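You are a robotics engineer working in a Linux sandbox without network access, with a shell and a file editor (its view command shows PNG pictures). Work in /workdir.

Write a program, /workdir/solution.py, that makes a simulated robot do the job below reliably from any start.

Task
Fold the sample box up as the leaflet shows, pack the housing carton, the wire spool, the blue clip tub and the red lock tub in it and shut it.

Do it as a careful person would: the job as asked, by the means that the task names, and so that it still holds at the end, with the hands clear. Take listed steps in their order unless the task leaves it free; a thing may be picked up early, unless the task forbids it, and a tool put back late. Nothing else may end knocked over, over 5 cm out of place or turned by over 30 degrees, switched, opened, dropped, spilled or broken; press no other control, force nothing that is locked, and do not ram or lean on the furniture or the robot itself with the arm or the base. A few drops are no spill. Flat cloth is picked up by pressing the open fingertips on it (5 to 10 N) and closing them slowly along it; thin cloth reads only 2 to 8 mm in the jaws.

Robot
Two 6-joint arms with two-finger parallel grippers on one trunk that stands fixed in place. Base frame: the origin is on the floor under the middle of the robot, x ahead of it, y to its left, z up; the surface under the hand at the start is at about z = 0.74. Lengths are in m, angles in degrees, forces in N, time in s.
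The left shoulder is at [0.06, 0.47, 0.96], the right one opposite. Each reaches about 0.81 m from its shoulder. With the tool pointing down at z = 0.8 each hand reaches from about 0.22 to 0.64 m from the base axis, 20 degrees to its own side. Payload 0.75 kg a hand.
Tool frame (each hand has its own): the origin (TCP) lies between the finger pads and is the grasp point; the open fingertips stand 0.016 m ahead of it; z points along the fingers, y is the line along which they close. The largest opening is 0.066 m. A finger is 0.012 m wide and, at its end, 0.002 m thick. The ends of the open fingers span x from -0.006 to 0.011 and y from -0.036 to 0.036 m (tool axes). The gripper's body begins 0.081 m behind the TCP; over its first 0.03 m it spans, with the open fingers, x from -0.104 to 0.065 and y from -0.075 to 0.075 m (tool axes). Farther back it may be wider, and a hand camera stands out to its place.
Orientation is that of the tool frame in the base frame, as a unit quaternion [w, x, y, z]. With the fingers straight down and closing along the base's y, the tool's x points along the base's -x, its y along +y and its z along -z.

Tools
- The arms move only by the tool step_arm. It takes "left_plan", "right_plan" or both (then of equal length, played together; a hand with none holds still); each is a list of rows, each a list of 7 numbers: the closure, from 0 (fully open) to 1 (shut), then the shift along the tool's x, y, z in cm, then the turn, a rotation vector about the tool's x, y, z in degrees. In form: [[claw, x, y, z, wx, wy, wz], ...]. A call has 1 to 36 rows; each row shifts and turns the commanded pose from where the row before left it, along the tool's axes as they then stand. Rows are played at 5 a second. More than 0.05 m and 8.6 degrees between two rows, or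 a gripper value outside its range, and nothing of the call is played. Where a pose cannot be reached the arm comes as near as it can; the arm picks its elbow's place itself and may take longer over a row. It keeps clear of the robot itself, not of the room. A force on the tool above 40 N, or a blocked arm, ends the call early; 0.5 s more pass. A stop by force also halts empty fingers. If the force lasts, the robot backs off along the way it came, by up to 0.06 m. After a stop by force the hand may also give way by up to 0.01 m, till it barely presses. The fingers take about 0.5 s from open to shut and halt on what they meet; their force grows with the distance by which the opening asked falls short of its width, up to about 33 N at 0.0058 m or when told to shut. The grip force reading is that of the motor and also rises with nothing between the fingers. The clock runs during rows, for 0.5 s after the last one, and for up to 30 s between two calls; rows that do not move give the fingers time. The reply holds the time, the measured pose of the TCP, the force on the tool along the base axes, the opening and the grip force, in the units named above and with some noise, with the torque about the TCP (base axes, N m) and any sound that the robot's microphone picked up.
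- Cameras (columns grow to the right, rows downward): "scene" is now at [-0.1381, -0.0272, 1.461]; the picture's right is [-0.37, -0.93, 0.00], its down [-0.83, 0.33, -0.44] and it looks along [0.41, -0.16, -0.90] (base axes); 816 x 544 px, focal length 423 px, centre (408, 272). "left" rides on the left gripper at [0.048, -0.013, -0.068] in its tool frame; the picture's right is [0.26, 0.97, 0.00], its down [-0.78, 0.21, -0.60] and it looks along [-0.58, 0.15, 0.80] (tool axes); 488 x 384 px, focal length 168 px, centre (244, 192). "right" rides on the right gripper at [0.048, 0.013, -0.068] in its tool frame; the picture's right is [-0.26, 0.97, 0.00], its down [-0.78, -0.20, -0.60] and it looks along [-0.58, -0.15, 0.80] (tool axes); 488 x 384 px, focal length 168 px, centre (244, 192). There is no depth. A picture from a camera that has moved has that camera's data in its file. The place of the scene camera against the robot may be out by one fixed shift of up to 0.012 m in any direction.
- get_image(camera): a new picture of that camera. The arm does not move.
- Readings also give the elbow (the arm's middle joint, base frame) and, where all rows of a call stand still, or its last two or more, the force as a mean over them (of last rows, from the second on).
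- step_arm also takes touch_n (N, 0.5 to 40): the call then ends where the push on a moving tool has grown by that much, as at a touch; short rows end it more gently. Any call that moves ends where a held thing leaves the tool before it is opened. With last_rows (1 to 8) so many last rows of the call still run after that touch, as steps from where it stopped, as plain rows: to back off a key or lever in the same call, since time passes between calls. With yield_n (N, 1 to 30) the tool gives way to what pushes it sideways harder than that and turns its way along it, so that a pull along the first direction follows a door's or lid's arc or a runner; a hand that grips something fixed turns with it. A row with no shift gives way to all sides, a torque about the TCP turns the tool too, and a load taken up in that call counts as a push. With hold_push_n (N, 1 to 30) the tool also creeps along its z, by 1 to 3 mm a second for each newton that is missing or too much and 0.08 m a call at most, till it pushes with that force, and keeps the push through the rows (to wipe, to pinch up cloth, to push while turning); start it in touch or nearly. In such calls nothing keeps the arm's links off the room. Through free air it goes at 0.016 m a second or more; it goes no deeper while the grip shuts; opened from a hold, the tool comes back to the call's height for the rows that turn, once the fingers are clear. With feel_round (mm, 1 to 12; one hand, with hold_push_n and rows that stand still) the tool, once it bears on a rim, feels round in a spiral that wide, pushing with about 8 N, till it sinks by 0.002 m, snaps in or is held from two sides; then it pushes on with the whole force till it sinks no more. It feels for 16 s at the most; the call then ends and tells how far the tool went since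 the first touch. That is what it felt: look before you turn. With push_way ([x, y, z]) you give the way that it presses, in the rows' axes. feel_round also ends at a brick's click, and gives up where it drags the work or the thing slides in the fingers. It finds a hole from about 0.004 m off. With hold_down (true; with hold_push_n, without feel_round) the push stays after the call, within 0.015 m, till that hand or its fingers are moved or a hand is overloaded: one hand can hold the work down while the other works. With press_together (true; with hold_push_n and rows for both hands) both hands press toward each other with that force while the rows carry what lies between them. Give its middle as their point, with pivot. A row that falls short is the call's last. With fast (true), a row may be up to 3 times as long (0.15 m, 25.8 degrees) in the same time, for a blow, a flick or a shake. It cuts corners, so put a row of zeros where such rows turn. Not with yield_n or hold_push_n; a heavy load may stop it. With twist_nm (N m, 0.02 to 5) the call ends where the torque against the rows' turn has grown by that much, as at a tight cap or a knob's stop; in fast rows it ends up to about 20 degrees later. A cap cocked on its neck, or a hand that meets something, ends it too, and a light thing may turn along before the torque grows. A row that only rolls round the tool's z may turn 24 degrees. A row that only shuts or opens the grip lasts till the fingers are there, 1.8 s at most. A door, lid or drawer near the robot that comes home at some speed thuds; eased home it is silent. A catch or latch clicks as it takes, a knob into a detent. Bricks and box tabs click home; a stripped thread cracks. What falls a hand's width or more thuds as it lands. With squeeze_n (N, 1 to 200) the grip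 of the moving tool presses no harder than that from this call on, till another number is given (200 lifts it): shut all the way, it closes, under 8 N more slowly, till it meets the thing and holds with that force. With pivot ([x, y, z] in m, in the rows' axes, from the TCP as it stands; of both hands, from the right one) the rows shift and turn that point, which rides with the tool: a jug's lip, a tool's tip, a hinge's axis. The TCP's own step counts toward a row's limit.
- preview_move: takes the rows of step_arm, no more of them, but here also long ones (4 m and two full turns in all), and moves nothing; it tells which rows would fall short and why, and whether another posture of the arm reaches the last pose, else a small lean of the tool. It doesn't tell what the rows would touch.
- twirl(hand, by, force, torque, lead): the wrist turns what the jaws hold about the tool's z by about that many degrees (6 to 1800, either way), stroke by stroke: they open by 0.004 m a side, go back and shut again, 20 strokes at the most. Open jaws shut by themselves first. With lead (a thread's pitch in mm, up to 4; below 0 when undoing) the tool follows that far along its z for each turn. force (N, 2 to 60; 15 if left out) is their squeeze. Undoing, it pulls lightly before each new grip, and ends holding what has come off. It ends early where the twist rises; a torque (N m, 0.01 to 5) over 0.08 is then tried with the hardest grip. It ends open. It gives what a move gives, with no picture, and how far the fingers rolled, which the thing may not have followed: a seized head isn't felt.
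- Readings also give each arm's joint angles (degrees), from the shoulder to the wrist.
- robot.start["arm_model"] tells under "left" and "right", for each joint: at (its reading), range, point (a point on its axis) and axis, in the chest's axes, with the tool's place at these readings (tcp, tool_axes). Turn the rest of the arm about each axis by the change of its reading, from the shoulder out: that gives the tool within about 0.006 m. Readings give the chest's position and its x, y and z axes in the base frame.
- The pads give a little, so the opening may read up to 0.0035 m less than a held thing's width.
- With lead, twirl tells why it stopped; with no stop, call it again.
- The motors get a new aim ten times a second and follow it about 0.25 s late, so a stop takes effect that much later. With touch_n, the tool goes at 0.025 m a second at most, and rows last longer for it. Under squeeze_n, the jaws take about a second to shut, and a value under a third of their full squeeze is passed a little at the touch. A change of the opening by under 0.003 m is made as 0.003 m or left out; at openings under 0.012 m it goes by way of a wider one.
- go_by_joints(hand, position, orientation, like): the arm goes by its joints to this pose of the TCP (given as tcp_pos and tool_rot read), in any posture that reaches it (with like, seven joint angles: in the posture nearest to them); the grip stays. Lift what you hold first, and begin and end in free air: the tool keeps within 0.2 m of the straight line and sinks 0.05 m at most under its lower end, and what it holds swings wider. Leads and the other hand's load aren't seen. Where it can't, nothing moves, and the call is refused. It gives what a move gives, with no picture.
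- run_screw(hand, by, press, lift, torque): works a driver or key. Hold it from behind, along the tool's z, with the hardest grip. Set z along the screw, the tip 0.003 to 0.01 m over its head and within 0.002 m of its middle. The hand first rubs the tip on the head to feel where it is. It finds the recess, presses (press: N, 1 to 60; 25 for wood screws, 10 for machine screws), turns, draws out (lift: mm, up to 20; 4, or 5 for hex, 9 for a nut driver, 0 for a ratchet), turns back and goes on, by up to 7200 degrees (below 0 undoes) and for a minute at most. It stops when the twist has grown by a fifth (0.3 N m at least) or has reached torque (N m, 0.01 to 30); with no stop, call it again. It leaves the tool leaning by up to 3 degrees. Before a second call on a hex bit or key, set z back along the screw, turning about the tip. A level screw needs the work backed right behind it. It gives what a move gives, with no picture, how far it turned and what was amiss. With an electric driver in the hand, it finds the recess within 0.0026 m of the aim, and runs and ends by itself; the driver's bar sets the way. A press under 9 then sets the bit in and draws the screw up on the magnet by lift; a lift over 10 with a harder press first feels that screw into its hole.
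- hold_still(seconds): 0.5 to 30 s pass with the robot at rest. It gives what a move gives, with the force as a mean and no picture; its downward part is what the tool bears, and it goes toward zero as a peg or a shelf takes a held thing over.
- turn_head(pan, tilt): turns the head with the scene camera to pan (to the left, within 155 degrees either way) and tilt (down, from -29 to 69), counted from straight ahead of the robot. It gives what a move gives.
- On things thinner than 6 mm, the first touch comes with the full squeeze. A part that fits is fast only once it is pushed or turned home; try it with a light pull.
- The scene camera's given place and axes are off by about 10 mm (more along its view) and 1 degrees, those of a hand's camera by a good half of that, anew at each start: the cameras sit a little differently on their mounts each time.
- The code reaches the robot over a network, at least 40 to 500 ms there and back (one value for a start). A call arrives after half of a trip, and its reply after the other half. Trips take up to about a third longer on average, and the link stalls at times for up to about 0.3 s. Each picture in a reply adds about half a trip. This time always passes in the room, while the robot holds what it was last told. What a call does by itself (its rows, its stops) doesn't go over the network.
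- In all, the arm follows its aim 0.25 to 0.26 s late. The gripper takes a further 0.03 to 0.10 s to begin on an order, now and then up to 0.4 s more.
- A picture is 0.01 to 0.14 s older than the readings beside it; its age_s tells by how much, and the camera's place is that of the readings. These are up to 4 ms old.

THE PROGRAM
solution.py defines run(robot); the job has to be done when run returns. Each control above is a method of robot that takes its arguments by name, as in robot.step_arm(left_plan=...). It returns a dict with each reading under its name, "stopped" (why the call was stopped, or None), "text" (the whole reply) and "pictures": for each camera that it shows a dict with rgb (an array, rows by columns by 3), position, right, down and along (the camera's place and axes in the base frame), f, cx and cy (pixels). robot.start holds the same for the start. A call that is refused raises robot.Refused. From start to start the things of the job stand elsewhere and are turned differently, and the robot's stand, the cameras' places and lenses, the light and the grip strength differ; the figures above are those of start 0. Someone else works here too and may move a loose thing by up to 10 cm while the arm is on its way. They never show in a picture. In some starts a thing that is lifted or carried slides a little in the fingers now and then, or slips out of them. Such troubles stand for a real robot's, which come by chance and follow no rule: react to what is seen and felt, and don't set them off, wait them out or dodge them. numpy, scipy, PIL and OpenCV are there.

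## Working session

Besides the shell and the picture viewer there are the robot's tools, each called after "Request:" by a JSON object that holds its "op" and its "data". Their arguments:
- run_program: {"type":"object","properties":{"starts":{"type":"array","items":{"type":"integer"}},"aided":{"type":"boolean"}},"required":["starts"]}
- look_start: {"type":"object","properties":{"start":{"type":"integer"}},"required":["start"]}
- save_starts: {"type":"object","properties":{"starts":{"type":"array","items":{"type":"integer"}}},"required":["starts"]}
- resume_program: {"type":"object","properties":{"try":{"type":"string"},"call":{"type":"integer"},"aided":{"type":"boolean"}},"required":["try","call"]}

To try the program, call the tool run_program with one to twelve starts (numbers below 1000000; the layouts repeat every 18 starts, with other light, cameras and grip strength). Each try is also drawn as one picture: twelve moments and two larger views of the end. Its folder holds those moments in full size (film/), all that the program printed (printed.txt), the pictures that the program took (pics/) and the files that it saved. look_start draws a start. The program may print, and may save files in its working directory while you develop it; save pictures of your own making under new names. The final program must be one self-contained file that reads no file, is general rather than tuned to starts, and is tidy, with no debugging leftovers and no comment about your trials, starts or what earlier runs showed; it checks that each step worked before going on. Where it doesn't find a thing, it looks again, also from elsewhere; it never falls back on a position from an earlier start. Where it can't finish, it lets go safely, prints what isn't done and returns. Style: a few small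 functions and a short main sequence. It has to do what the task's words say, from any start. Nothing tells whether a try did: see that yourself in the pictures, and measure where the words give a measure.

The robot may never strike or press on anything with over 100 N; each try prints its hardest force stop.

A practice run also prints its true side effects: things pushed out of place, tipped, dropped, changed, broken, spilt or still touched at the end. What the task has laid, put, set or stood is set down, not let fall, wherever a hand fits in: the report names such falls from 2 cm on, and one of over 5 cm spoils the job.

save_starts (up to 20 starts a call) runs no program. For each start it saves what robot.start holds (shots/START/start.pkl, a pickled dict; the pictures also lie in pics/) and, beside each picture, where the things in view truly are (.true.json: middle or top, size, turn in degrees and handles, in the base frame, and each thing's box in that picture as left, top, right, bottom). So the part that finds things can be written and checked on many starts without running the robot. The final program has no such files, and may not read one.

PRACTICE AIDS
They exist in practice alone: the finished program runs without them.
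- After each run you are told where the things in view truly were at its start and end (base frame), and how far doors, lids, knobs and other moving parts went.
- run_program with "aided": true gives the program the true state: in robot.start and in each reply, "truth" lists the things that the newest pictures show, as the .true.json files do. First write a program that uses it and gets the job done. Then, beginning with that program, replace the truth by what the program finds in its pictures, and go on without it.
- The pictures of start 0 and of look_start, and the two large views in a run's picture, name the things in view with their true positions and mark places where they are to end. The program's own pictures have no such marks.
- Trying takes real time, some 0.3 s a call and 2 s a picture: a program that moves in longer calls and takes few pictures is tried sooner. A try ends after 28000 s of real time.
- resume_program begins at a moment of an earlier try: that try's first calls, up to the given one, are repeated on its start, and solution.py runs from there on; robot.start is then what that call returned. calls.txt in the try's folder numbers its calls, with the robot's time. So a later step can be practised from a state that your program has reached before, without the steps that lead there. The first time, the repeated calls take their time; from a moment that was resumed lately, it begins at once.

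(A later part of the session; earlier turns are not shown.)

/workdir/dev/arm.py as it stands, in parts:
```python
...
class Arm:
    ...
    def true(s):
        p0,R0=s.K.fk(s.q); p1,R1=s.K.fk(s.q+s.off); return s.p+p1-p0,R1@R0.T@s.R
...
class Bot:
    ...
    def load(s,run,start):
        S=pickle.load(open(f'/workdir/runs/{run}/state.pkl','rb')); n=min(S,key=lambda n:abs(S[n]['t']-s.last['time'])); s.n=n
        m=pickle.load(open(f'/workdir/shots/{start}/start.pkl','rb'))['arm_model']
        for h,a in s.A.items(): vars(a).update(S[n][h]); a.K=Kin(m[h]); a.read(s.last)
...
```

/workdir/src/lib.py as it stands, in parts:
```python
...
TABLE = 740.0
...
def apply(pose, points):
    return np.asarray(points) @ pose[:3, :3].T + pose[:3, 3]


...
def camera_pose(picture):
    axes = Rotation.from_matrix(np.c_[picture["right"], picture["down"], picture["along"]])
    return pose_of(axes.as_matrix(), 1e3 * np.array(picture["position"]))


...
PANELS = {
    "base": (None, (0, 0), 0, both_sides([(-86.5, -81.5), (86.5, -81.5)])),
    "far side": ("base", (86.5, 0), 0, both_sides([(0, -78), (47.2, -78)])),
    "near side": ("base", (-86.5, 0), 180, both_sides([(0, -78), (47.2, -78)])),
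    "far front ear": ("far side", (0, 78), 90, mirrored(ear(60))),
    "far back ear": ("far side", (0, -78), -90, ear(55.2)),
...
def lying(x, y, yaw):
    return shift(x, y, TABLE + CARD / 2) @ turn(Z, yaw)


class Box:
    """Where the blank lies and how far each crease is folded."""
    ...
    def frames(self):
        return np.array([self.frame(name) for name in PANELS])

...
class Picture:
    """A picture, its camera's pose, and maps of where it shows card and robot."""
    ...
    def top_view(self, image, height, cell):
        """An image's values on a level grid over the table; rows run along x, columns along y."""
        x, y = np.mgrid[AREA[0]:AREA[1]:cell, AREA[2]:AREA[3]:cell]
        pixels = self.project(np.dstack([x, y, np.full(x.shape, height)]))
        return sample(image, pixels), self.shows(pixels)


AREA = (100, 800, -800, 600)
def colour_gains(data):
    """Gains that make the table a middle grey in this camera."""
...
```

```bash
cd /workdir/src; cat d_see.py e_look.py
```

```text
# ---------------------------------------------------------------- seeing

Fit = namedtuple("Fit", "model cover support")
Shot = namedtuple("Shot", "arm joints seen pivot weight stay")


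def sample(image, pixels):
    return cv2.remap(image, *np.moveaxis(pixels, -1, 0).astype("f4"), cv2.INTER_LINEAR,
                     borderMode=cv2.BORDER_REPLICATE)


class Picture:
    """A picture, its camera's pose, and maps of where it shows card and robot."""

    def __init__(self, data, pose, gains=1.0):
        self.pose, self.focal = pose, data["f"]
        self.centre = np.array([data["cx"], data["cy"]]) - 0.5
        self.rgb = cv2.GaussianBlur((data["rgb"] * gains).astype("f4"), (0, 0), 0.6)
        smooth = cv2.GaussianBlur(self.rgb, (0, 0), 1)
        red, green, blue = smooth.transpose(2, 0, 1)
        total = smooth.sum(2) + 15
        warm, ruddy = (red - blue) / total, (red - green) / total
        card = (warm > 0.09) & (warm < 0.32) & (ruddy > 0.03) & (ruddy < 0.15) & (total > 110)
        black = ((smooth.max(2) < 62) & (red - blue < 20)).astype("u1")
        patch = np.ones((7, 7), "u1")
        self.robot = cv2.dilate(cv2.morphologyEx(black, cv2.MORPH_OPEN, patch), patch).astype("f4")
        self.card = card.astype("f4")
        self.tan = np.maximum(self.rgb[..., 0] - self.rgb[..., 2], 0) + 0.15 * self.rgb[..., 1]

    def project(self, points):
        local = apply(inv(self.pose), points)
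        return self.focal * local[..., :2] / np.maximum(local[..., 2:], 1e-3) + self.centre

    def shows(self, pixels):
        return ((pixels > 2) & (pixels < 2 * self.centre - 2)).all(-1)

    def card_edge(self, lines):
        """How sharply card ends at each place along lines of pixels."""
        tan = sample(self.tan, lines)
        drop = tan[:, 4:-8] - tan[:, 8:-4]
        good = (sample(self.card, lines[:, :-12]) > 0.5) & (drop > 0.15 * (tan[:, 4:-8] + 10))
        return drop, good & (sample(self.robot, lines[:, 6:-6]) < 0.1)

    def finger_edge(self, lines):
        light = sample(self.rgb.max(2), lines)
        rise = light[:, 8:-4] - light[:, 4:-8]
        return rise, (light[:, :-12].clip(62) == 62) & (rise > 15)

    def match(self, edges, detector, reach):
        """For the edge points in view: the way across each, and how far off the edge is seen."""
        pixels = self.project(edges.points)
        view = self.shows(pixels)
        if detector == self.card_edge and view.any():
            view[view] = sample(self.robot, pixels[view, None])[:, 0] < 0.1
        edges, pixels = Edges(*(v[view] for v in edges)), pixels[view]
        if not view.any():
            return edges, pixels, np.zeros(0)
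        along = self.project(edges.points + 0.1 * edges.along) - pixels
        across = unit(np.c_[along[:, 1], -along[:, 0]])
        out = self.project(edges.points + 0.1 * edges.outward) - pixels
        across *= np.sign((across * out).sum(1))[:, None]
        steps = np.arange(-reach - 3, reach + 3.1, 0.5)
        lines = pixels[:, None] + steps[:, None] * across[:, None]
        strength, good = detector(lines)
        steps = steps[6:-6]
        score = strength * (good & self.shows(lines[:, 6:-6])) * np.exp(-0.75 * (steps / reach) ** 2)
        rows, peak = np.arange(len(pixels)), score.argmax(1)
        best = peak.clip(1, len(steps) - 2)
        a, b, c = (strength[rows, best + k] for k in (-1, 0, 1))
        offset = steps[best] + 0.5 * np.clip(0.5 * (a - c) / np.minimum(a - 2 * b + c, -1e-6), -1, 1)
        offset += 0.4 * (detector == self.card_edge)
        return edges, across, np.where((peak == best) & (score[rows, peak] > 0), offset, np.nan)

    def fit(self, model, spread, pivot, detector, reaches=(16, 10, 6, 4, 3, 2)):
        """Shift, turn and bend a model, within its spread, till its edges lie on those seen."""
        eye, prior = self.pose[:3, 3], np.diag(np.maximum(spread, 1e-3) ** -2.0)
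        total = np.zeros(len(spread))
        for reach in reaches:
            edges, across, offset = self.match(model.edges(eye), detector, reach)
            found, offset = np.isfinite(offset), np.nan_to_num(offset)
            local = apply(inv(self.pose), edges.points)
            slope = np.c_[across, -(across * local[:, :2]).sum(1) / local[:, 2]]
            slope = (slope * self.focal / local[:, 2:]) @ self.pose[:3, :3].T
            jac = np.c_[slope, np.radians(np.cross(edges.points - pivot, slope)),
                        np.einsum("nki,ni->nk", edges.motion, slope)]
            change = np.zeros(len(spread))
            for scale in np.maximum(0.5, 0.5 * reach * 0.8 ** np.arange(8)):
                error = offset - jac @ change
                weight = found / (1 + (error / scale) ** 2) ** 2 / max(scale, 1.5) ** 2
                information = jac.T @ (jac * weight[:, None]) + prior
                change = np.linalg.solve(information, jac.T @ (weight * offset) - prior @ total)
            model, total = model.nudged(change, pivot), total + change
        near = found & (np.abs(offset - jac @ change) < 1)
        return Fit(model, np.linalg.inv(information), near.sum() / (len(near) + 20))

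    def top_view(self, image, height, cell):
        """An image's values on a level grid over the table; rows run along x, columns along y."""
        x, y = np.mgrid[AREA[0]:AREA[1]:cell, AREA[2]:AREA[3]:cell]
        pixels = self.project(np.dstack([x, y, np.full(x.shape, height)]))
        return sample(image, pixels), self.shows(pixels)


AREA = (100, 800, -800, 600)


def colour_gains(data):
    """Gains that make the table a middle grey in this camera."""
    picture = Picture(data, camera_pose(data))
    pixels = picture.project(np.mgrid[280:500:5, -600:450:5, TABLE:TABLE + 1].reshape(3, -1).T)
    colours = sample(picture.rgb, pixels[None, picture.shows(pixels)])[0]
    light = np.percentile(colours.sum(1), 80)
    colours = colours[colours.sum(1) > 0.35 * light]
    colours = colours[np.argsort(colours[:, 0] / (colours[:, 2] + 1))]
    grey = colours[len(colours) // 16:len(colours) // 4].mean(0)
    return grey.mean() / grey * 370 / light


class Fingers:
    """The outline of the open fingertips, as the hand's camera sees it."""

    OUTLINE = [(15.8, 41, -14), (8.6, 32.9, 15.8), (-1.8, 33.1, 16), (-7.5, 33.1, -14)]

    def __init__(self, pose):
        self.pose = pose

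    def nudged(self, change, pivot):
        return Fingers(nudge(change, pivot) @ self.pose)

    def edges(self, eye):
        points, along = (np.r_[v, v * (1, -1, 1)] for v in dots(self.OUTLINE, 2))
        middle = np.c_[np.full(len(points), 4), 35 * np.sign(points[:, 1]), np.zeros(len(points))]
        rot = self.pose[:3, :3]
        return Edges(apply(self.pose, points), unit(points - middle) @ rot.T, along @ rot.T,
                     np.zeros((len(points), 0, 3)))


def find_blank(picture, near=None, cell=4, half=90):
    """The rough pose of the flat blank, anywhere or near a given one."""
    shown, view = picture.top_view((2 * picture.card - 1) * (1 - picture.robot), TABLE + CARD, cell)
    shown, best = np.pad(shown * view, half), (0, None)
    x, y = np.mgrid[AREA[0]:AREA[1]:cell, AREA[2]:AREA[3]:cell]
    allowed = True if near is None else np.hypot(x - near[0, 3], y - near[1, 3]) < 70
    for yaw in np.arange(-180, 180, 3) if near is None else rotvec(near)[2] + np.arange(-12, 13, 2):
        stamp = np.zeros((2 * half + 1, 2 * half + 1), "f4")
        for frame, (*_, outline) in zip(Box(turn(Z, yaw)).frames(), PANELS.values()):
            corners = apply(frame, [(u, v, 0) for u, v in outline])[:, 1::-1] / cell + half
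            cv2.fillConvexPoly(stamp, corners.round().astype("i4"), 1)
        score = allowed * cv2.matchTemplate(shown, stamp, cv2.TM_CCORR) / stamp.sum()
        if score.max() > best[0]:
            best = score.max(), lying(x.flat[score.argmax()], y.flat[score.argmax()], yaw)
    if best[0] < (0.5 if near is None else 0.1):
        raise Trouble("the flat box is not to be seen")
    return best[1]


def calibrate(arms, shots, stays, fingers):
    """Find the joint offsets and camera mounts that explain the shots of the lying box.

    stays: the box's rough pose for each time that it lay still; returns the true ones.
    """
    spread = np.r_[[2, 2, 2, 3, 3, 6, 6, 6, 6, 0.7, 0.7, 0.7] * 2, [15, 15, 3] * len(stays)]

    def unpack(x):
        offsets = {arm: np.radians(x[12 * i:12 * i + 6]) for i, arm in enumerate(arms)}
        mounts = {arm: arm.given_mount @ nudge(x[12 * i + 6:12 * i + 12])
                  for i, arm in enumerate(arms)}
        boxes = [stay @ shift(dx, dy) @ turn(Z, yaw)
                 for stay, (dx, dy, yaw) in zip(stays, x[24:].reshape(-1, 3))]
        return offsets, mounts, boxes

    def errors(x):
        offsets, mounts, boxes = unpack(x)
        parts = [x / spread]
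        for shot in shots + fingers:
            eye = mounts[shot.arm]
            if shot.stay is not None:
                tool = shot.arm.forward(shot.joints + offsets[shot.arm])[0]
                eye = inv(boxes[shot.stay]) @ tool @ eye
            parts.append(shot.weight @ twist_of(inv(shot.seen) @ eye, shot.pivot))
        return np.concatenate(parts)

    offsets, mounts, boxes = unpack(least_squares(errors, 0 * spread, loss="soft_l1", f_scale=3).x)
    for arm in arms:
        arm.offset, arm.mount = offsets[arm], mounts[arm]
        arm.aim = arm.forward(arm.wanted + arm.offset)[0]
    return boxes


def shot_of(arm, joints, picture, fit, pivot, slack, stay):
    """What a fit tells about the camera's pose against the model, in the camera's axes."""
    rot = np.kron(np.eye(2), picture.pose[:3, :3])
    cover = rot.T @ fit.cover[:6, :6] @ rot + np.diag(np.repeat(slack, 3) ** 2)
    return Shot(arm, joints, inv(fit.model.pose) @ picture.pose, apply(inv(picture.pose), pivot),
                np.linalg.inv(np.linalg.cholesky(cover)), stay)


# ---------------------------------------------------------------- looking about

# Views for calibration: target on the blank, lean away from and across the arm, roll, distance.
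VIEWS = [(0, 30, 15, 0, 0, 170), (-60, 60, 25, 20, 100, 120), (50, 70, 5, -25, -110, 120),
         (-50, -90, 0, -20, 40, 110), (40, 110, 35, 0, -50, 100), (30, -70, 10, 15, 150, 110)]


def pointing(way, camera):
    """Tool axes with the fingers along one direction and the camera towards another."""
    way = unit(np.asarray(way, float))
    side = unit(np.cross(way, camera))
    return pose_of(np.c_[np.cross(side, way), side, way], 0)


class Looker(Body):
    def __init__(self, robot, start):
        super().__init__(robot, start)
        self.shots, self.stays, self.fingers, self.brightest = [], [], {}, {}
        self.gains = {name: colour_gains(data) for name, data in start["pictures"].items()}

    def park(self, arm):
        side = np.sign(arm.shoulder[1])
        self.jump(arm, shift(230, 420 * side, 1060) @ pointing(-Z, -X))

    def picture(self, arm):
        data = self.robot.get_image(camera=arm.name)["pictures"][arm.name]
        arm.joints = arm.refine(arm.joints, camera_pose(data) @ inv(arm.given_mount))
        return Picture(data, arm.pose @ arm.mount, self.gains[arm.name])

    def overview(self):
        data = self.robot.get_image(camera="scene")["pictures"]["scene"]
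        return Picture(data, camera_pose(data), self.gains["scene"])

    def view(self, arm, target, away, across, roll, distance):
        """A pose from which the hand's camera sees the target, as far as the arm reaches."""
        out = unit((target - arm.shoulder) * (1, 1, 0))
        way = unit(out * sin(away) + np.cross(Z, out) * sin(across) - Z * cos(away))
        place = target - way * distance
        beyond = np.linalg.norm((place - 150 * way - arm.shoulder)[:2]) - 520
        if beyond > 0:
            place = place - beyond * out + Z * min(beyond / 3, 60)
            way = unit(way + 0.6 * min(beyond / 150, 1) * out)
        return shift(*place) @ pointing(way, -out) @ turn(Z, roll)

    def survey(self, arm, views):
        """Look at the lying box from several postures and calibrate the arms by it."""
        for x, y, *view in views:
            try:
                self.jump(arm, self.view(arm, apply(self.box.pose, (x, y, 0)), *view))
            except (Trouble, self.robot.Refused):
                continue
            picture, pivot = self.picture(arm), arm.pose[:3, 3]
            known = sum(shot.arm is arm for shot in self.shots) > 2
            spread = np.r_[np.repeat([4, 1.5] if known else [12, 4], 3),
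                           [0.2 + 3 * (self.box.angles[name] > 5) for name in HINGES]]
            guesses = [self.box] if known else [self.box, Box(find_blank(picture, self.box.pose))]
            fit = max((picture.fit(guess, spread, pivot, picture.card_edge, (24, 16, 10, 6, 4, 3, 2))
                       for guess in guesses), key=lambda fit: fit.support)
            self.note_fit(arm, picture, fit)
            self.brightest[arm] = np.maximum(self.brightest.get(arm, 0), picture.rgb)
            if fit.support > 0.4:
                self.shots.append(shot_of(arm, arm.joints, picture, fit, pivot, (0.5, 0.17),
                                          len(self.stays) - 1))
                self.adjust()
        picture.rgb, picture.pose = self.brightest[arm], arm.mount
        fit = picture.fit(Fingers(np.eye(4)), np.repeat([4, 0.7], 3), np.zeros(3),
                          picture.finger_edge)
        self.note_fit(arm, picture, fit)
        self.fingers[arm] = shot_of(arm, None, picture, fit, np.zeros(3), (0.2, 0.1), None)
        self.adjust()

    def adjust(self):
        self.stays = calibrate([self.left, self.right], self.shots, self.stays,
                               list(self.fingers.values()))
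        self.box = Box(self.stays[-1], self.box.angles)

    def note_fit(self, *a):
        pass

    def see(self, arm, slid=6, **guesses):
        """Update the lying box from a picture; guesses: likely angles of creases just worked."""
        picture, pose = self.picture(arm), self.box.pose
        box = Box(lying(*pose[:2, 3], rotvec(pose)[2]), self.box.angles)
        spread = np.r_[slid, slid, 1, 0.4, 0.4, slid / 3,
                       [8 if name in guesses else 2 if box.angles[name] > 3 else 0.2
                        for name in HINGES]]
        fits = [picture.fit(box.bent(**dict(zip(guesses, angles))), spread, arm.pose[:3, 3],
                            picture.card_edge, (4 * slid, 16, 10, 6, 4, 3, 2))
                for angles in product(*guesses.values())]
        fit = max(fits, key=lambda fit: fit.support)
        self.note_fit(arm, picture, fit)
        if fit.support < 0.3:
            raise Trouble("the box is not where it should be")
        self.box = fit.model
```

```bash
cd /workdir/src; cat f_fold.py dev.py mk.sh e2.py e5.py e6.py; cat ../dev/fake.py ../dev/dry.py ../dev/mont.py
```

```text
# ---------------------------------------------------------------- folding

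def pinching(panel, reach, along=0.0, camera=1, slant=0.0):
    """The hand taking a panel by its faces, its fingertips `reach` from the hinge."""
    return panel @ shift(reach, along) @ turn(Z, slant) @ turn(Y, 90) @ tip(camera)


def length_of(name):
    return max(x for x, _ in PANELS[name][3])


def sprung(angle):
    """Where a crease comes to rest after a fold to this angle."""
    return max(0.0, 0.56 * (angle - 9))


class Folder(Looker):
    def flip(self, arm, name, along, camera):
        """Pin the crease with one finger, squeeze the panel's edge with the other, roll it up."""
        rest = self.box.angles[name]
        press, squeeze, rolls = (17, 12, (8, 17, 30)) if rest < 8 else (11, 8, (22, 45))
        gap = min(OPEN, length_of(name) + 9)

        def hand(x, z, lean, gap):
            crease = self.box.frame(name, 0) @ shift(x, along, z + CARD / 2)
            return crease @ turn(Y, -lean) @ tip(camera, -gap / 2)

        self.move(arm, Step(hand(-2.5, 0, -3.2, gap), gap, pace=9),
                  Step(push=press + 3, on=-camera * gap / 5, rows=2))
        self.move(arm, Step(gap=0), Step(rows=2), squeeze_n=squeeze)
        x = apply(inv(self.box.frame(name, 0)) @ arm.pose, (0, -camera * arm.opening / 2, 16))[0]
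        for lean in rolls:
            self.move(arm, Step(hand(x, 0, lean, arm.opening), push=press,
                                on=-0.45 * camera * arm.opening, rows=3))
            if arm.opening < length_of(name) * cos(rest) - 9:
                break
        arm.gap = gap = arm.opening
        self.move(arm, Step(push=4, rows=2),
                  Step(hand(x, 4, lean, gap + 6), gap + 6, push=0, rows=2),
                  Step(hand(x, 8, lean, gap + 16), gap + 16, rows=2),
                  Step(hand(x, 50, 0, gap + 16)), squeeze_n=200)
        self.see(arm, **{name: (rest, sprung(rest + lean + 3))})

    def take_wall(self, arm, name, along, camera, slant=0):
        """Close the jaws on a slightly raised panel, which stands it up; returns the grip's reach."""
        angle, length = self.box.angles[name], length_of(name)
        lean = np.clip(43 - angle, 0, 15)
        edge = self.box.frame(name) @ shift(length, along) @ turn(Y, angle + lean)
        depth = min((length * sin(angle) - 1 - 5 * abs(sin(slant))) / cos(lean),
                    (length - 10) * sin(angle + lean))
        gap = depth * cos(angle + lean) / sin(angle + lean) + 16
        around = edge @ shift(6, 0, -depth) @ turn(X, -slant) @ tip(camera, gap / 2)
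        reach = length - 1 - depth
        self.move(arm, Step(around @ shift(z=-35), gap), Step(around, pace=8),
                  Step(pinching(self.box.frame(name, 90 - lean), reach, along, camera, slant), 8,
                       rows=7),
                  Step(gap=0, rows=3))
        return apply(inv(self.box.pose) @ arm.pose, (3.4, 0, 16))[2] / cos(lean)

    def raise_panel(self, arm, name, along, camera, slant=0):
        over = self.box.frame(name, 0) @ shift(25, along, 45) @ tip(camera)
        self.jump(arm, shift(z=25) @ over)
        self.move(arm, Step(over, OPEN))
        self.see(arm)
        for _ in range(7):
            if self.box.angles[name] > 26:
                return self.take_wall(arm, name, along, camera, slant)
            self.flip(arm, name, along, camera)
        raise Trouble(f"the {name} would not come up")

    def fold_side(self, name, along, camera):
        arm = self.right
        reach = self.raise_panel(arm, name, along, camera)

        def held(angle):
            return pinching(self.box.frame(name, angle), reach, along, camera)

        self.move(arm, *[Step(held(a), push=3) for a in sweep(75, 136)], Step(rows=40))
        self.move(arm, *[Step(held(a)) for a in sweep(136, 80)], Step(push=0))
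        self.box = self.box.bent(**{name: 78})
        return held(80)

    def pin(self, arm, y, force=12):
        """Hold the blank down with the open fingertips, the hand leaning to its own side."""
        side = np.sign(arm.shoulder[1])
        down = self.box.pose @ shift(0, y, CARD / 2) @ turn(X, -30 * side) @ tip(side)
        self.jump(arm, shift(z=100) @ down)
        self.move(arm, Step(shift(z=70) @ down, OPEN))
        self.see(arm)
        down = self.box.pose @ shift(0, y, CARD / 2) @ turn(X, -30 * side) @ tip(side)
        self.move(arm, Step(down, 40, pace=12), Step(push=force, rows=2))

    def unpin(self, arm):
        self.move(arm, Step(push=0), Step(shift(z=100) @ arm.aim))

    def fold_ear(self, arm, name):
        """Sweep an ear well past its place with the shut fingers."""
        out = (self.box.frame(name)[:3, 3] - arm.shoulder) * (1, 1, 0)
        lean = np.clip((np.linalg.norm(out) - 420) / 6, 0, 28)
        axes = pointing(unit(out) * sin(lean) - Z * cos(lean), -out)
        height = np.sign(PANELS[name][3][0][1]) * 44

        def behind(angle):
            ear = self.box.frame(name, angle)
            clear = max(10, 5 + 22 * axes[:3, 2] @ ear[:3, 2])
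            return shift(*apply(ear, (33, height, -clear))) @ axes @ shift(-3.4, 0, 6)

        start = self.box.angles[name] - 20
        self.move(arm, Step(shift(z=50) @ behind(start), 0), Step(behind(start), pace=12),
                  *[Step(behind(a)) for a in sweep(start, 150, 10)], Step(rows=25))
        self.move(arm, *[Step(behind(a)) for a in sweep(150, 65, 15)], Step(shift(z=60) @ behind(65)))
        self.move(arm, Step(gap=OPEN, rows=3))
        self.see(arm, **{name: (0, 45, 75)})
from lib import *
import pickle,sys,os,shutil,glob
NAMES={'right side':'near side','left side':'far side','right front ear':'near front ear','left front ear':'far front ear','right back ear':'near back ear','left back ear':'far back ear','front wall':'front','wall top':'top','inner wall':'inner','back wall':'back','lid':'lid','lid flap':'flap','left lid wing':'far wing','right lid wing':'near wing'}
np.set_printoptions(suppress=True,precision=1,linewidth=200)
def short(n): return ''.join(w[0] for w in n.split()) if ' ' in n else n
fm=lambda v,d=0:','.join(f'{x:.{d}f}' for x in v)
class Link:
    def __init__(s,robot,owner): s.r,s.o,s.Refused=robot,owner,robot.Refused
    def __getattr__(s,k):
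        def f(**a):
            s.o.n+=1; r=getattr(s.r,k)(**a); s.o.learn(r); return r
        return f
class Dev(Folder):
    def __init__(s,robot,resume=None):
        s.out=open('out.txt','w'); s.states={}; shutil.copy('/workdir/src/lib.py','lib_copy.txt')
        if resume:
            S=pickle.load(open(sorted(glob.glob(f'/workdir/runs/{resume}*/state.pkl'))[-1],'rb')); t=min(S,key=lambda t:abs(t-robot.start['time'])); s.states={k:v for k,v in S.items() if k<=t}
            vars(s).update(pickle.loads(S[t])); s.robot=Link(robot,s); s.say('resumed at',t,robot.start['time']); s.shown={}; s.learn(robot.start); s.take(robot.start)
        else:
            s.truth=Box(lying(0,0,0)); s.tilt=0; s.shown={}; s.n=0; s.things={}; s.learn(robot.start); Folder.__init__(s,Link(robot,s),robot.start)
    def say(s,*a): print(s.n,*a,file=s.out,flush=True)
    def learn(s,r):
        s.truth=Box(s.truth.pose,s.truth.angles)
        for x in r.get('truth') or []:
            if x['name']=='sample box': s.truth.pose=lying(x['centre'][0]*1e3,x['centre'][1]*1e3,x['yaw']+180); s.tilt=(round(x['centre'][2]*1e3-741.5),x['tilt'])
            elif x['name'][11:] in NAMES: s.truth.angles[NAMES[x['name'][11:]]]=x['now']
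            else: s.things[x['name']]=x
    def save(s):
        s.states[s.reply['time']]=pickle.dumps({k:v for k,v in vars(s).items() if k not in('out','states','robot','brightest')}|{'brightest':{}}); pickle.dump(s.states,open('state.pkl','wb'))
    def jump(s,*a): Folder.jump(s,*a); s.save()
    def move_both(s,plans,**k):
        try: Folder.move_both(s,plans,**k); s.save()
        finally:
            f=sys._getframe(1)
            while f.f_code.co_name in('move','move_both'): f=f.f_back
            for a in plans: s.note(f.f_code.co_name,a)
    def cheat(s,pose=True): s.box=Box(s.truth.pose if pose else s.box.pose,s.truth.angles)
    def picture(s,arm):
        p=Folder.picture(s,arm); os.makedirs('d',exist_ok=True); pickle.dump(dict(pose=p.pose,tool=arm.pose,gains=s.gains[arm.name],box=s.box,truth=s.truth,tilt=s.tilt,gap=arm.opening,things=s.things),open(f'd/{s.n:03d}_{arm.name}.pkl','wb')); return p
    def note_fit(s,arm,picture,fit):
        m=fit.model
        if isinstance(m,Box):
            d=inv(s.truth.pose)@m.pose; s.say('fit',arm.name[0],f's{fit.support:.2f}',fm(d[:3,3],1),fm(rotvec(d),1),*[f'{short(k)}={v:.0f}/{s.truth.angles[k]:.0f}' for k,v in m.angles.items() if abs(v-s.truth.angles[k])>2.5])
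        else: s.say('fingers',f's{fit.support:.2f}',fm(twist_of(m.pose),1))
    def note(s,tag,a):
        b=s.truth; Bi=inv(b.pose); p=apply(Bi@a.pose,(3.4,0,16)); e=p-apply(Bi@a.aim,(3.4,0,16))
        now={short(k):round(v) for k,v in b.angles.items()}; now['@']=fm([*b.pose[:2,3],rotvec(b.pose)[2]])+(str(s.tilt) if s.tilt and (abs(s.tilt[0])>1 or s.tilt[1]) else '')
        d=' '.join(f'{k}={v}' for k,v in now.items() if (v!=s.shown.get(k) if k=='@' else abs(v-s.shown.get(k,0))>1 and not s.shown.update({k:v}))); s.shown['@']=now['@']
        ex=[l for l in s.reply['text'].split('\n') if any(w in l for w in('sound','click','thud','hear','stopped in','out of reach'))]
        r=Bi[:3,:3]@rotvec(a.pose@inv(a.aim))
        s.say(tag[:8],a.name[0],fm(p),'e',fm(e),*(['r',fm(r)] if np.abs(r).max()>1.5 else []),f'g{a.opening:.0f}/{a.grip:.0f} F{np.linalg.norm(s.reply[a.name+"_contact_force"]):.0f}',d,*[x[:70] for x in ex])
    def begin(s):
        s.box=Box(find_blank(s.overview())) if 0 else None
        s.park(s.left); s.park(s.right); s.robot.turn_head(pan=0,tilt=58); s.box=Box(find_blank(s.overview())); s.stays=[s.box.pose]
        s.survey(s.right,VIEWS); s.park(s.right); s.survey(s.left,VIEWS); s.park(s.left)
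        for a in (s.left,s.right): s.say(a.name,np.degrees(a.offset),twist_of(a.mount@inv(a.given_mount),a.mount[:3,3]))
        s.say('box',twist_of(inv(s.truth.pose)@s.box.pose))
#!/bin/bash
cd /workdir/src; cat a_base.py b_arm.py c_box.py d_see.py e_look.py f_fold.py > lib.py; (echo "import sys; sys.dont_write_bytecode=True; sys.path.insert(0,'/workdir/src'); from dev import *"; cat "$@") > ../solution.py; python3 -B -c "import dev"
def flip(s,arm,name,along,camera,clear=6,N=21,on=18,sq=13,pre=-2.6):
    crease=s.box.frame(name,0)@shift(0,along,CARD/2)
    def hand(x,z,lean,gap): return crease@shift(x,0,z)@turn(Y,-lean)@tip(camera,-gap/2)
    x=47.2+clear-OPEN
    s.move(arm,Step(hand(x,30,pre,OPEN),OPEN))
    p=s.picture(arm); f=p.fit(s.box,np.r_[6,6,1,.4,.4,2,[.2]*14],arm.pose[:3,3],p.card_edge); s.note_fit(arm,p,f); s.box=f.model
    crease=s.box.frame(name,0)@shift(0,along,CARD/2)
    s.move(arm,Step(hand(x,0,pre,OPEN),pace=9),Step(push=N,on=-on*camera,rows=2))
    p=s.picture(arm); f=p.fit(s.box,np.r_[4,4,3,2,2,2,[.2]*14],arm.pose[:3,3],p.card_edge); s.note_fit(arm,p,f)
    for sg in(-1,1): s.say('tip',apply(inv(f.model.pose)@arm.pose,(3.4,sg*camera*arm.opening/2,16)),apply(inv(s.box.pose)@arm.pose,(3.4,sg*camera*arm.opening/2,16)))
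    s.move(arm,Step(gap=0),Step(rows=2),squeeze_n=sq); s.picture(arm)
    for lean in (0,3,7,12,20,30):
        x=apply(inv(crease)@arm.pose,(0,-camera*arm.opening/2,16))[0]
        s.move(arm,Step(hand(x,0,lean,arm.opening),push=17,on=-28*camera,rows=2))
        if lean==7: s.picture(arm)
        if arm.opening<40: break
    arm.gap=gap=arm.opening; ok=s.truth.angles[name]>10
    s.move(arm,Step(push=4,on=-26*camera,rows=2),Step(hand(x,4,lean,gap+6),gap+6,push=0,rows=2),Step(hand(x,8,lean,gap+16),gap+16,rows=2),Step(hand(x,45,0,gap+16)),squeeze_n=200)
    return ok
def run(robot):
    F=Dev(robot); R=F.right; F.begin()
    top=F.box.pose@shift(0,-20,1.5)@tip(-1); F.jump(R,shift(z=80)@top)
    d=shift(350-F.box.pose[0,3],-110-F.box.pose[1,3])
    F.move(R,Step(top,40,pace=12),Step(push=8),Step(d@top,pace=10),Step(push=0),Step(shift(z=60)@d@top)); F.cheat()
    flip(F,R,'far side',-45,-1) or flip(F,R,'far side',-45,-1,pre=-4.5,on=10,N=22,sq=10)
def run(robot):
    F=Dev(robot,'021_start17'); R=F.right
    g=F.fold_side('far side',-55,-1)
    goal=lying(390,-100,0); m=goal@inv(F.box.pose)
    F.move(R,Step(m@g,pace=12)); F.move(R,Step(gap=30,rows=2),Step(m@g@shift(z=-50))); F.box.pose=goal
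    F.move(R,Step(goal@shift(0,-45,110)@tip(-1),OPEN)); F.see(R,**{'far side':(65,80)})
    g=F.fold_side('near side',45,1)
    F.move(R,Step(gap=30,rows=2),Step(g@shift(z=-60))); F.see(R,**{'near side':(65,80)})
def run(robot):
    F=Dev(robot,'025'); R,L=F.right,F.left
    F.move(R,Step(shift(z=50)@R.aim))
    F.pin(R,-60); F.jump(L,F.view(L,apply(F.box.pose,(0,110,20)),20,0,0,90)); F.see(L)
    F.fold_ear(L,'near front ear'); F.fold_ear(L,'far front ear')
    F.unpin(R); F.jump(R,F.view(R,apply(F.box.pose,(0,-150,20)),5,0,0,90)); F.pin(L,60); F.see(R)
    F.fold_ear(R,'near back ear'); F.fold_ear(R,'far back ear'); F.unpin(L); F.overview()
import sys,pickle,json,numpy as np,runpy,os
sys.path.insert(0,'/workdir/dev'); sys.path.insert(0,'/workdir/src'); sys.dont_write_bytecode=True
from kin import *
import lib
class Fake:
    """kinematics only; pictures are flat renderings of the program's own idea of the box"""
    class Refused(Exception): pass
    def __init__(s,n):
        s.start=pickle.load(open(f'/workdir/shots/{n}/start.pkl','rb')); d=json.load(open(f'/workdir/shots/{n}/pics/000_scene.true.json')); s.start['truth']=d if isinstance(d,list) else d['things']
        s.r=dict(s.start); s.K={h:Kin(s.start['arm_model'][h]) for h in ('left','right')}; s.t=0; s.Q={h:[] for h in s.K}
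        s.mount={h:lib.inv(s.tool(h))@lib.camera_pose(s.start['pictures'][h]) for h in s.K}
    def tool(s,h): return lib.pose_of(qmat(s.r[h+'_tool_rot']),1e3*np.array(s.r[h+'_tcp_pos']))
    def put(s,h,p,R,like=None):
        q,e=s.K[h].ik(p,R,np.radians(like or s.r[h+'_joint angles'])[J6]); s.Q[h].append(np.degrees(q))
        s.r.update({h+'_tcp_pos':list(p),h+'_tool_rot':quat(R),h+'_joint angles':list(np.degrees(np.insert(q,2,0)))})
    def go_by_joints(s,hand,position,orientation,like=None): s.put(hand,np.array(position),qmat(orientation),like); s.t+=2; return dict(s.r)
    def step_arm(s,left_plan=None,right_plan=None,**k):
        for h,pl in (('left',left_plan),('right',right_plan)):
            for row in pl or []:
                assert np.linalg.norm(row[1:4])<=5 and np.linalg.norm(row[4:])<=8.6 and 0<=row[0]<=1,row
                R=qmat(s.r[h+'_tool_rot']); s.put(h,s.r[h+'_tcp_pos']+R@row[1:4]/100,R@rv(np.radians(row[4:]))); s.r[h+'_opening']=.066*(1-row[0]) if row[0]<1 else .045
        s.t+=len(left_plan or right_plan)*.2+.8; return dict(s.r)
    def get_image(s,camera):
        d=dict(s.start['pictures'][camera])
        if camera!='scene':
            C=s.tool(camera)@s.mount[camera]; d.update(position=C[:3,3]/1e3,right=C[:3,0],down=C[:3,1],along=C[:3,2])
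            b=[x for x in s.r['truth'] if x['name']=='sample box'][0]; B=lib.Box(lib.lying(b['centre'][0]*1e3,b['centre'][1]*1e3,b['yaw']+180))
            v,u=np.mgrid[:384,:488]; ray=np.c_[(u.ravel()+.5-d['cx'])/d['f'],(v.ravel()+.5-d['cy'])/d['f'],np.ones(u.size)]
            m=B.covers(C[:3,3],lib.apply(C,ray*900)).any(0).reshape(384,488); d['rgb']=np.where(m[...,None],[140,113,82],[105,105,105]).astype('u1')
        return dict(pictures={camera:d},truth=s.r['truth'])
    def turn_head(s,**k): return dict(s.r)
    def hold_still(s,**k): return dict(s.r)
if __name__=='__main__':
    os.makedirs('/tmp/f',exist_ok=True); os.chdir('/tmp/f'); F=Fake(int(sys.argv[1]) if len(sys.argv)>1 else 17); runpy.run_path('/workdir/solution.py')['run'](F)
    print('ok',round(F.t),'s')
    for h,Q in F.Q.items():
        if Q: print(h,np.min(Q,0).round(),np.max(Q,0).round())
# dry run of a resumed experiment: dry.py START RUN CALL
import sys,pickle,glob,os,runpy
sys.argv,a=sys.argv[:2],sys.argv
from fake import *
import dev
F=Fake(int(a[1])); S=pickle.load(open(sorted(glob.glob(f'/workdir/runs/{a[2]}*/state.pkl'))[-1],'rb')); S={t:pickle.loads(v) for t,v in S.items()}; t=min(S,key=lambda t:abs(S[t]['n']-int(a[3])))
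print('state at call',S[t]['n']); F.start=F.start|S[t]['reply']|{'pictures':F.start['pictures']}; F.r=dict(F.start); b=S[t]['truth'].pose
F.r['truth']=F.start['truth']=[dict(name='sample box',centre=b[:3,3]/1e3,yaw=lib.rotvec(b)[2]-180,tilt=0)]
def see(s,arm,slid=0,**g): s.box=s.box.bent(**{k:v[-1] for k,v in g.items()})
dev.Dev.see=see; dev.Dev.cheat=lambda s,*a:None
os.chdir('/tmp/f'); runpy.run_path('/workdir/solution.py')['run'](F); print('ok',round(F.t),'s')
for h,Q in F.Q.items():
    if Q: print(h,np.min(Q,0).round(),np.max(Q,0).round())
import sys,glob,cv2,numpy as np
# mont.py run [cols] [scale] [select...]
run=sorted(glob.glob(f'/workdir/runs/{sys.argv[1]}*'))[-1]; cols=int(sys.argv[2]); sc=float(sys.argv[3])
fs=[f for f in sorted(glob.glob(run+'/pics/*.png'),key=lambda f:int(f.split('/')[-1].split('_')[0])) if '/000_' not in f]
if len(sys.argv)>4: fs=eval('fs['+sys.argv[4]+']') if ':' in sys.argv[4] else [f for f in fs if f.split('/')[-1].split('_')[0].lstrip('0') in sys.argv[4:]]
ims=[]
for f in fs:
    im=cv2.imread(f)
    if 'scene' in f:
        import json; d=json.load(open(f[:-3]+'json')); Q=(np.array([.37,-.04,.8])-d['position'])@np.c_[d['right'],d['down'],d['along']]
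        u,v=d['f']*Q[:2]/Q[2]+[408,272]; w=d['f']*.27/Q[2]; im=cv2.warpAffine(im,np.array([[244/w,0,244-u*244/w],[0,244/w,192-v*244/w]]),(488,384),flags=cv2.INTER_CUBIC)
    im=(255*(im/255.)**.75).astype('u1'); im=cv2.resize(im,None,fx=sc,fy=sc,interpolation=cv2.INTER_CUBIC if sc>1 else cv2.INTER_AREA); cv2.putText(im,f.split('/')[-1][:-4],(4,16),0,.55,(0,255,255),2); ims.append(im)
while len(ims)%cols: ims.append(ims[0]*0)
cv2.imwrite('/workdir/v/a.png',np.vstack([np.hstack(ims[i:i+cols]) for i in range(0,len(ims),cols)]))
```

View /workdir/start0/pics/000_scene.png

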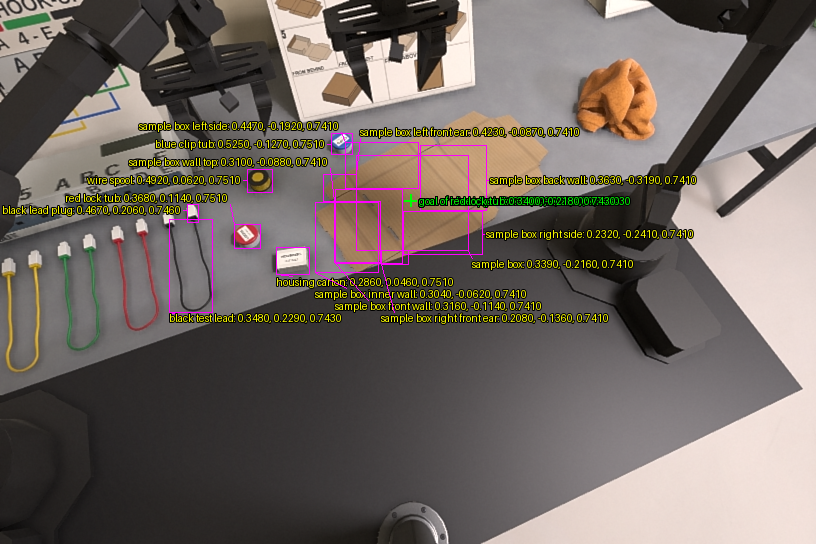

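```bash
cd /workdir; ls runs/026_start17 runs/026_start17/film | head -40; cat runs/026_start17/out.txt; tail -30 runs/025_start17/out.txt; ls v
```

```text
runs/026_start17:
calls.txt
d
film
film.png
lib_copy.txt
out.txt
pics
printed.txt
solution.py
state.pkl

runs/026_start17/film:
00_59s.png
01_73s.png
02_85s.png
03_99s.png
04_115s.png
05_131s.png
06_162s.png
07_185s.png
08_212s.png
09_237s.png
10_266s.png
11_294s.png
97 resumed at 229.2 229.5
98 run r -103,-52,128 e -0,0,-2 g30/0 F9 fs=79 ns=79 @=375,-87,1
100 pin r -3,-66,70 e -1,0,-1 g66/0 F3 
101 fit r s0.75 -1.0,-6.4,-0.1 -0.0,0.1,-0.1
102 pin r -2,-67,3 e -1,-0,2 g41/2 F24 
104 fit l s0.71 1.4,-5.3,-0.5 -0.0,-0.1,-0.1
106 fold_ear l -75,39,28 e -2,-3,1 g0/26 F13 ns=117 @=381,-89,-1
107 fold_ear l -77,88,86 e -1,-1,-0 g0/26 F7 ns=80 nfe=2 @=382,-89,-1
108 fold_ear l -78,88,87 e -2,-1,0 g66/0 F3 
109 fit l s0.76 0.5,-5.2,-0.1 -0.1,-0.1,-0.8
111 fold_ear l 76,69,33 e 14,13,2 g0/26 F23 fs=121 @=388,-94,-6
112 fold_ear l 68,98,90 e 1,1,1 g0/26 F7 fs=81 @=388,-94,-5
113 fold_ear l 69,97,91 e 2,1,2 g66/0 F7 @=388,-93,-5
114 fit l s0.47 -0.2,-6.4,0.2 -0.0,-0.1,0.6 fs=77/81
115 unpin r -7,-63,101 e -1,0,-0 g41/0 F8 @=387,-91,-5
118 pin l 2,51,72 e 1,-0,0 g66/0 F7 
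119 fit l s0.69 0.9,-5.5,-0.8 -0.2,0.1,-0.7 fs=77/81
120 pin l 2,55,3 e 1,0,3 g40/1 F19 @=388,-91,-5
121 fit r s0.73 -1.2,-6.8,-0.3 0.0,-0.0,-0.6 fs=78/81
122 fold_ear r -82,-87,25 e 6,-17,-1 r -1,0,-4 g0/0 F8 ns=114 nbe=2 @=403,-80,-3 stopped in row 32 (right hand): the force on the tool passed its limit
67 run r 93,-60,29 e -3,6,8 g2/33 F25 fs=79 @=383,-91,1
68 run r 105,-66,67 e -0,-0,-2 g30/0 F8 
69 run r 5,-53,108 e -1,1,-2 g66/0 F17 
70 fit r s0.80 0.2,-7.0,0.2 0.1,0.2,-0.7
72 raise_pa r -112,-52,45 e -1,-1,-0 g66/0 F5 
73 fit r s0.88 -0.2,-5.3,-0.1 0.1,0.2,-0.5
74 flip r -113,-52,-0 e -2,-2,-0 g56/0 F32 
75 flip r -109,-52,-0 e -1,-2,-0 g46/10 F23 @=379,-91,1
76 flip r -109,-52,4 e 0,-2,-0 g46/10 F22 ns=11
77 flip r -107,-52,8 e 0,-3,-1 g46/10 F23 ns=20
78 flip r -106,-54,12 e 1,-3,-1 r -1,-2,1 g45/9 F34 ns=31 @=380,-90,1
79 flip r -120,-51,51 e -1,-1,-1 g61/0 F14 ns=11 @=382,-90,1
80 fit r s0.79 -0.6,-5.2,0.1 0.2,0.1,-0.2
81 flip r -114,-51,0 e -2,-1,-0 g55/0 F21 
82 flip r -109,-51,0 e -1,-1,-0 g45/7 F21 @=378,-90,1
83 flip r -107,-52,9 e 0,-2,-1 g44/5 F23 ns=35
84 flip r -101,-52,17 e 1,-2,-0 r -1,-2,2 g43/7 F30 ns=57
85 flip r -116,-51,51 e -1,1,-1 g60/0 F13 ns=26 @=378,-89,1
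86 fit r s0.76 -0.5,-4.9,-0.1 0.3,0.2,0.1
87 flip r -112,-52,0 e -1,-1,0 g56/0 F26 
88 flip r -105,-50,0 e 2,-2,0 g41/6 F21 @=373,-89,2
89 flip r -103,-50,9 e 1,-2,-0 g40/6 F22 ns=52
90 flip r -98,-51,15 e 1,-3,-0 r -1,-2,2 g37/6 F31 ns=75
91 flip r -111,-51,49 e -1,0,-2 g54/0 F15 ns=36 @=373,-88,1
92 fit r s0.80 -0.4,-5.5,-0.0 0.2,0.1,0.3
93 take_wal r -93,-49,27 e 5,3,6 g3/33 F4 ns=75 @=382,-87,1
95 fold_sid r -66,-49,19 e 6,0,4 g2/34 F14 ns=136 nfe=-2 nbe=-2 @=373,-89,2
96 fold_sid r -90,-49,28 e 2,2,7 g2/33 F9 ns=80 @=374,-88,1
97 run r -102,-51,78 e 0,1,-1 g30/0 F8 @=375,-87,1
98 fit r s0.81 -0.5,-4.8,0.1 -0.0,0.0,-0.2
a.png
m0.png
m1.png
m2.png
```

```bash
cd /workdir; cat > dev/maps.py <<'E'
import sys,pickle,json,numpy as np,cv2
sys.path.insert(0,'/workdir/src'); sys.dont_write_bytecode=True
from lib import *
ims=[]
for n in range(18):
    S=pickle.load(open(f'/workdir/shots/{n}/start.pkl','rb')); d=S['pictures']['scene']; P=Picture(d,camera_pose(d),colour_gains(d))
    im,v=P.top_view(P.rgb,TABLE,3); im=(255*(np.clip(im*v[...,None],0,255)/255)**.8).astype('u1')[::-1,::-1,::-1].copy()
    px=lambda x,y:(int((AREA[3]-y)/3),int((AREA[1]-x)/3))
    T=json.load(open(f'/workdir/shots/{n}/pics/000_scene.true.json')); T=T if isinstance(T,list) else T['things']
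    for t in T:
        if not t['name'].startswith('sample') and 'centre' in t: cv2.circle(im,px(t['centre'][0]*1e3,t['centre'][1]*1e3),8,(255,0,255),1)
    B=Box(lying(370,-30,0))
    for f,(*_,o) in zip(B.frames(),PANELS.values()):
        cv2.polylines(im,[np.array([px(*p[:2]) for p in apply(f,[(u,v,0) for u,v in o])])],True,(0,255,0),1)
    cv2.putText(im,str(n),(4,20),0,.7,(0,255,255),2); ims.append(im)
ims+= [ims[0]*0]*2
cv2.imwrite('/workdir/v/a.png',np.vstack([np.hstack(ims[i:i+4]) for i in range(0,20,4)]))
E
python3 dev/maps.py
```

```text
(no output)
```

View /workdir/v/a.png

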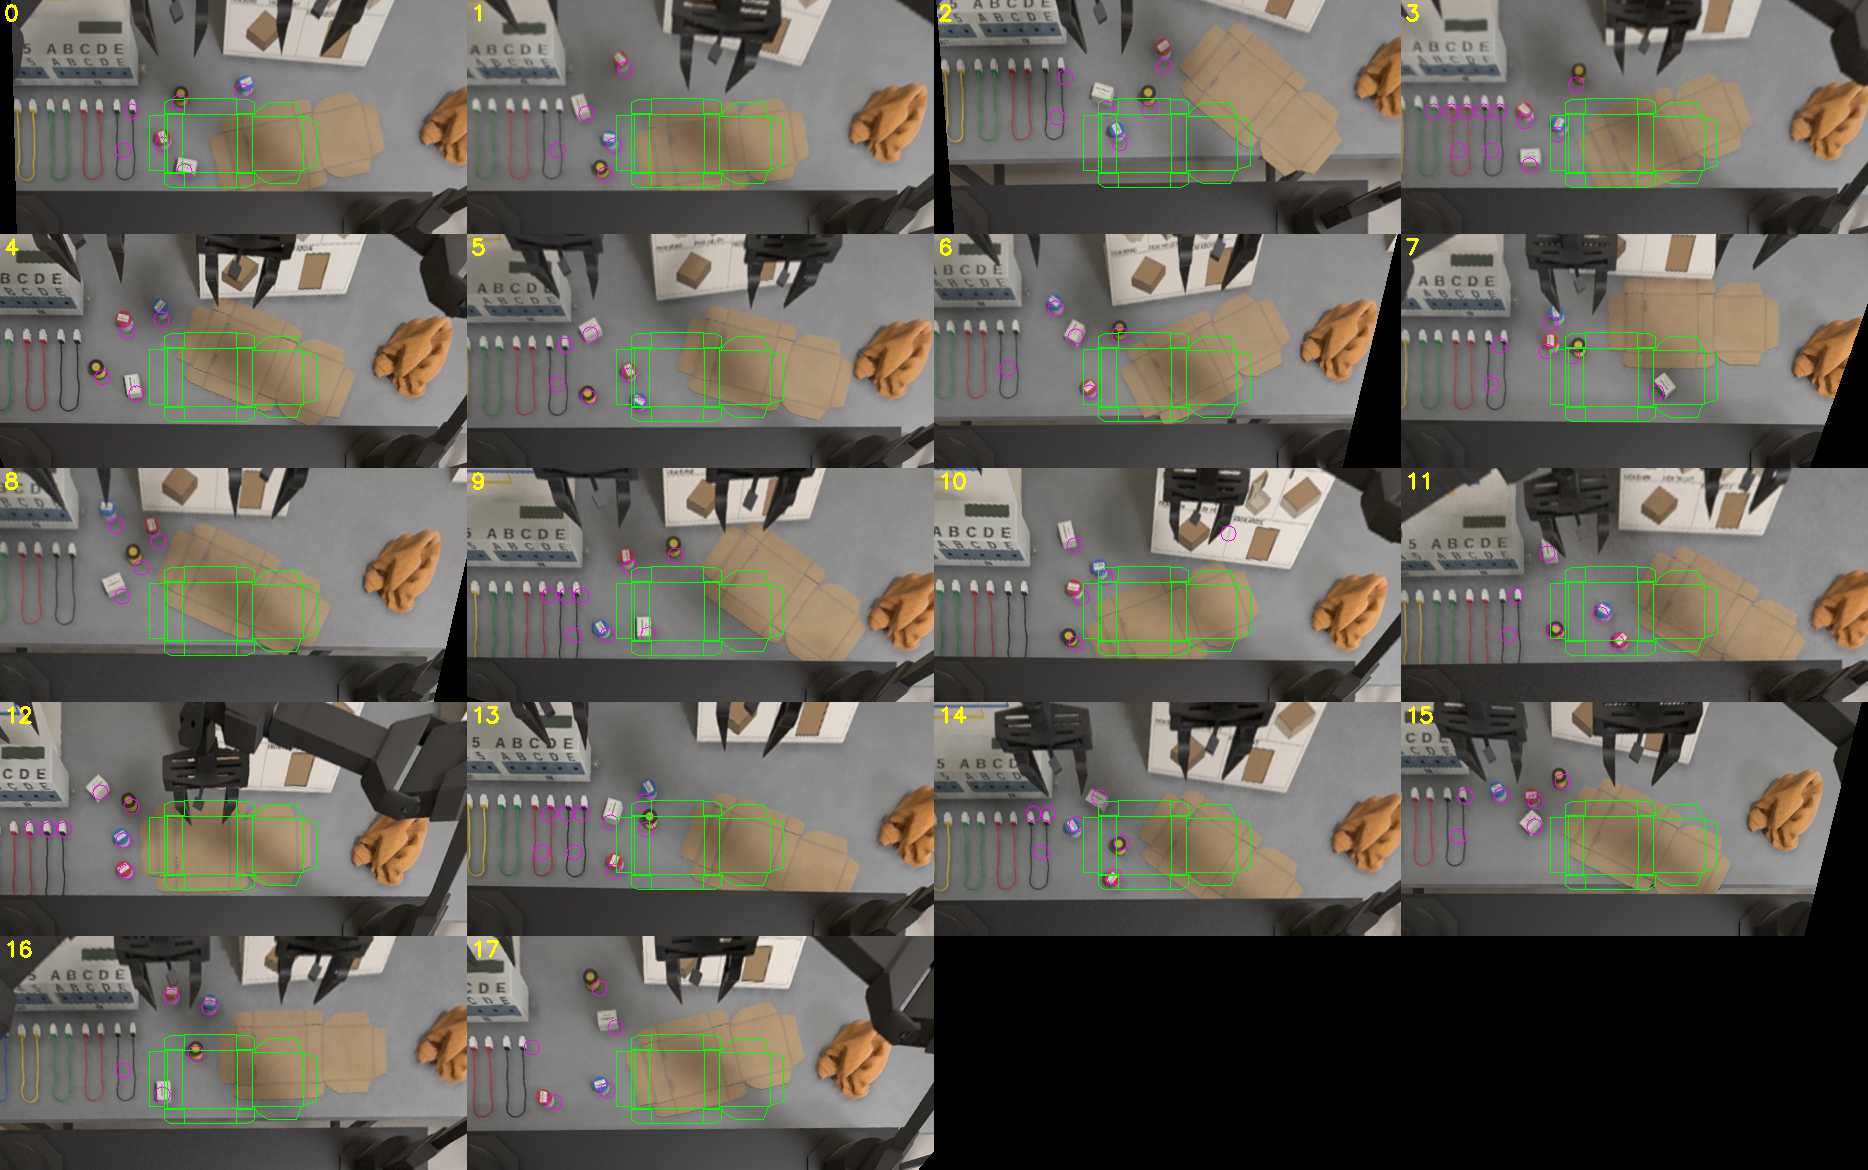

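View /workdir/runs/026_start17/film/11_294s.png

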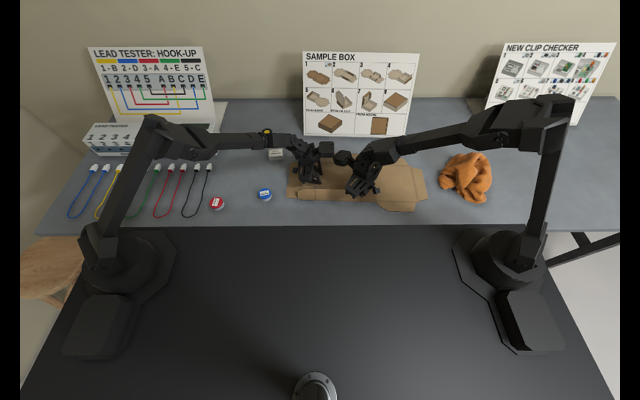

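```bash
cd /workdir; python3 -c "
import pickle,numpy as np
S=pickle.load(open('shots/17/start.pkl','rb')); m=S['arm_model']['left']
for k,v in m.items(): print(k,np.round(v,3).tolist())
"
```

```text
at [28.05, 3.37, 0.0, 87.92, 0.02, 89.35, 28.0]
range [[-175.0, 175.0], [-104.0, 70.0], [0.0, 0.0], [2.0, 178.0], [-175.0, 175.0], [-105.0, 126.0], [-175.0, 175.0]]
point [[0.06, 0.47, -0.048], [0.06, 0.47, 0.0], [0.06, 0.47, 0.0], [0.128, 0.434, 0.296], [0.304, 0.34, 0.291], [0.393, 0.293, 0.289], [0.392, 0.293, 0.184]]
axis [[0.0, 0.0, -1.0], [0.47, 0.882, 0.0], [0.0, 0.0, 0.0], [0.47, 0.882, 0.0], [-0.882, 0.47, 0.023], [0.47, 0.882, -0.0], [0.01, -0.005, 1.0]]Traceback (most recent call last):
  File "<string>", line 4, in <module>
    for k,v in m.items(): print(k,np.round(v,3).tolist())
                                  ~~~~~~~~^^^^^
    return _wrapfunc(a, 'round', decimals=decimals, out=out)
    return _wrapit(obj, method, *args, **kwds)
    result = getattr(arr, method)(*args, **kwds)
numpy._core._exceptions._UFuncOutputCastingError: Cannot cast ufunc 'multiply' output from dtype('float64') to dtype('bool') with casting rule 'same_kind'
```

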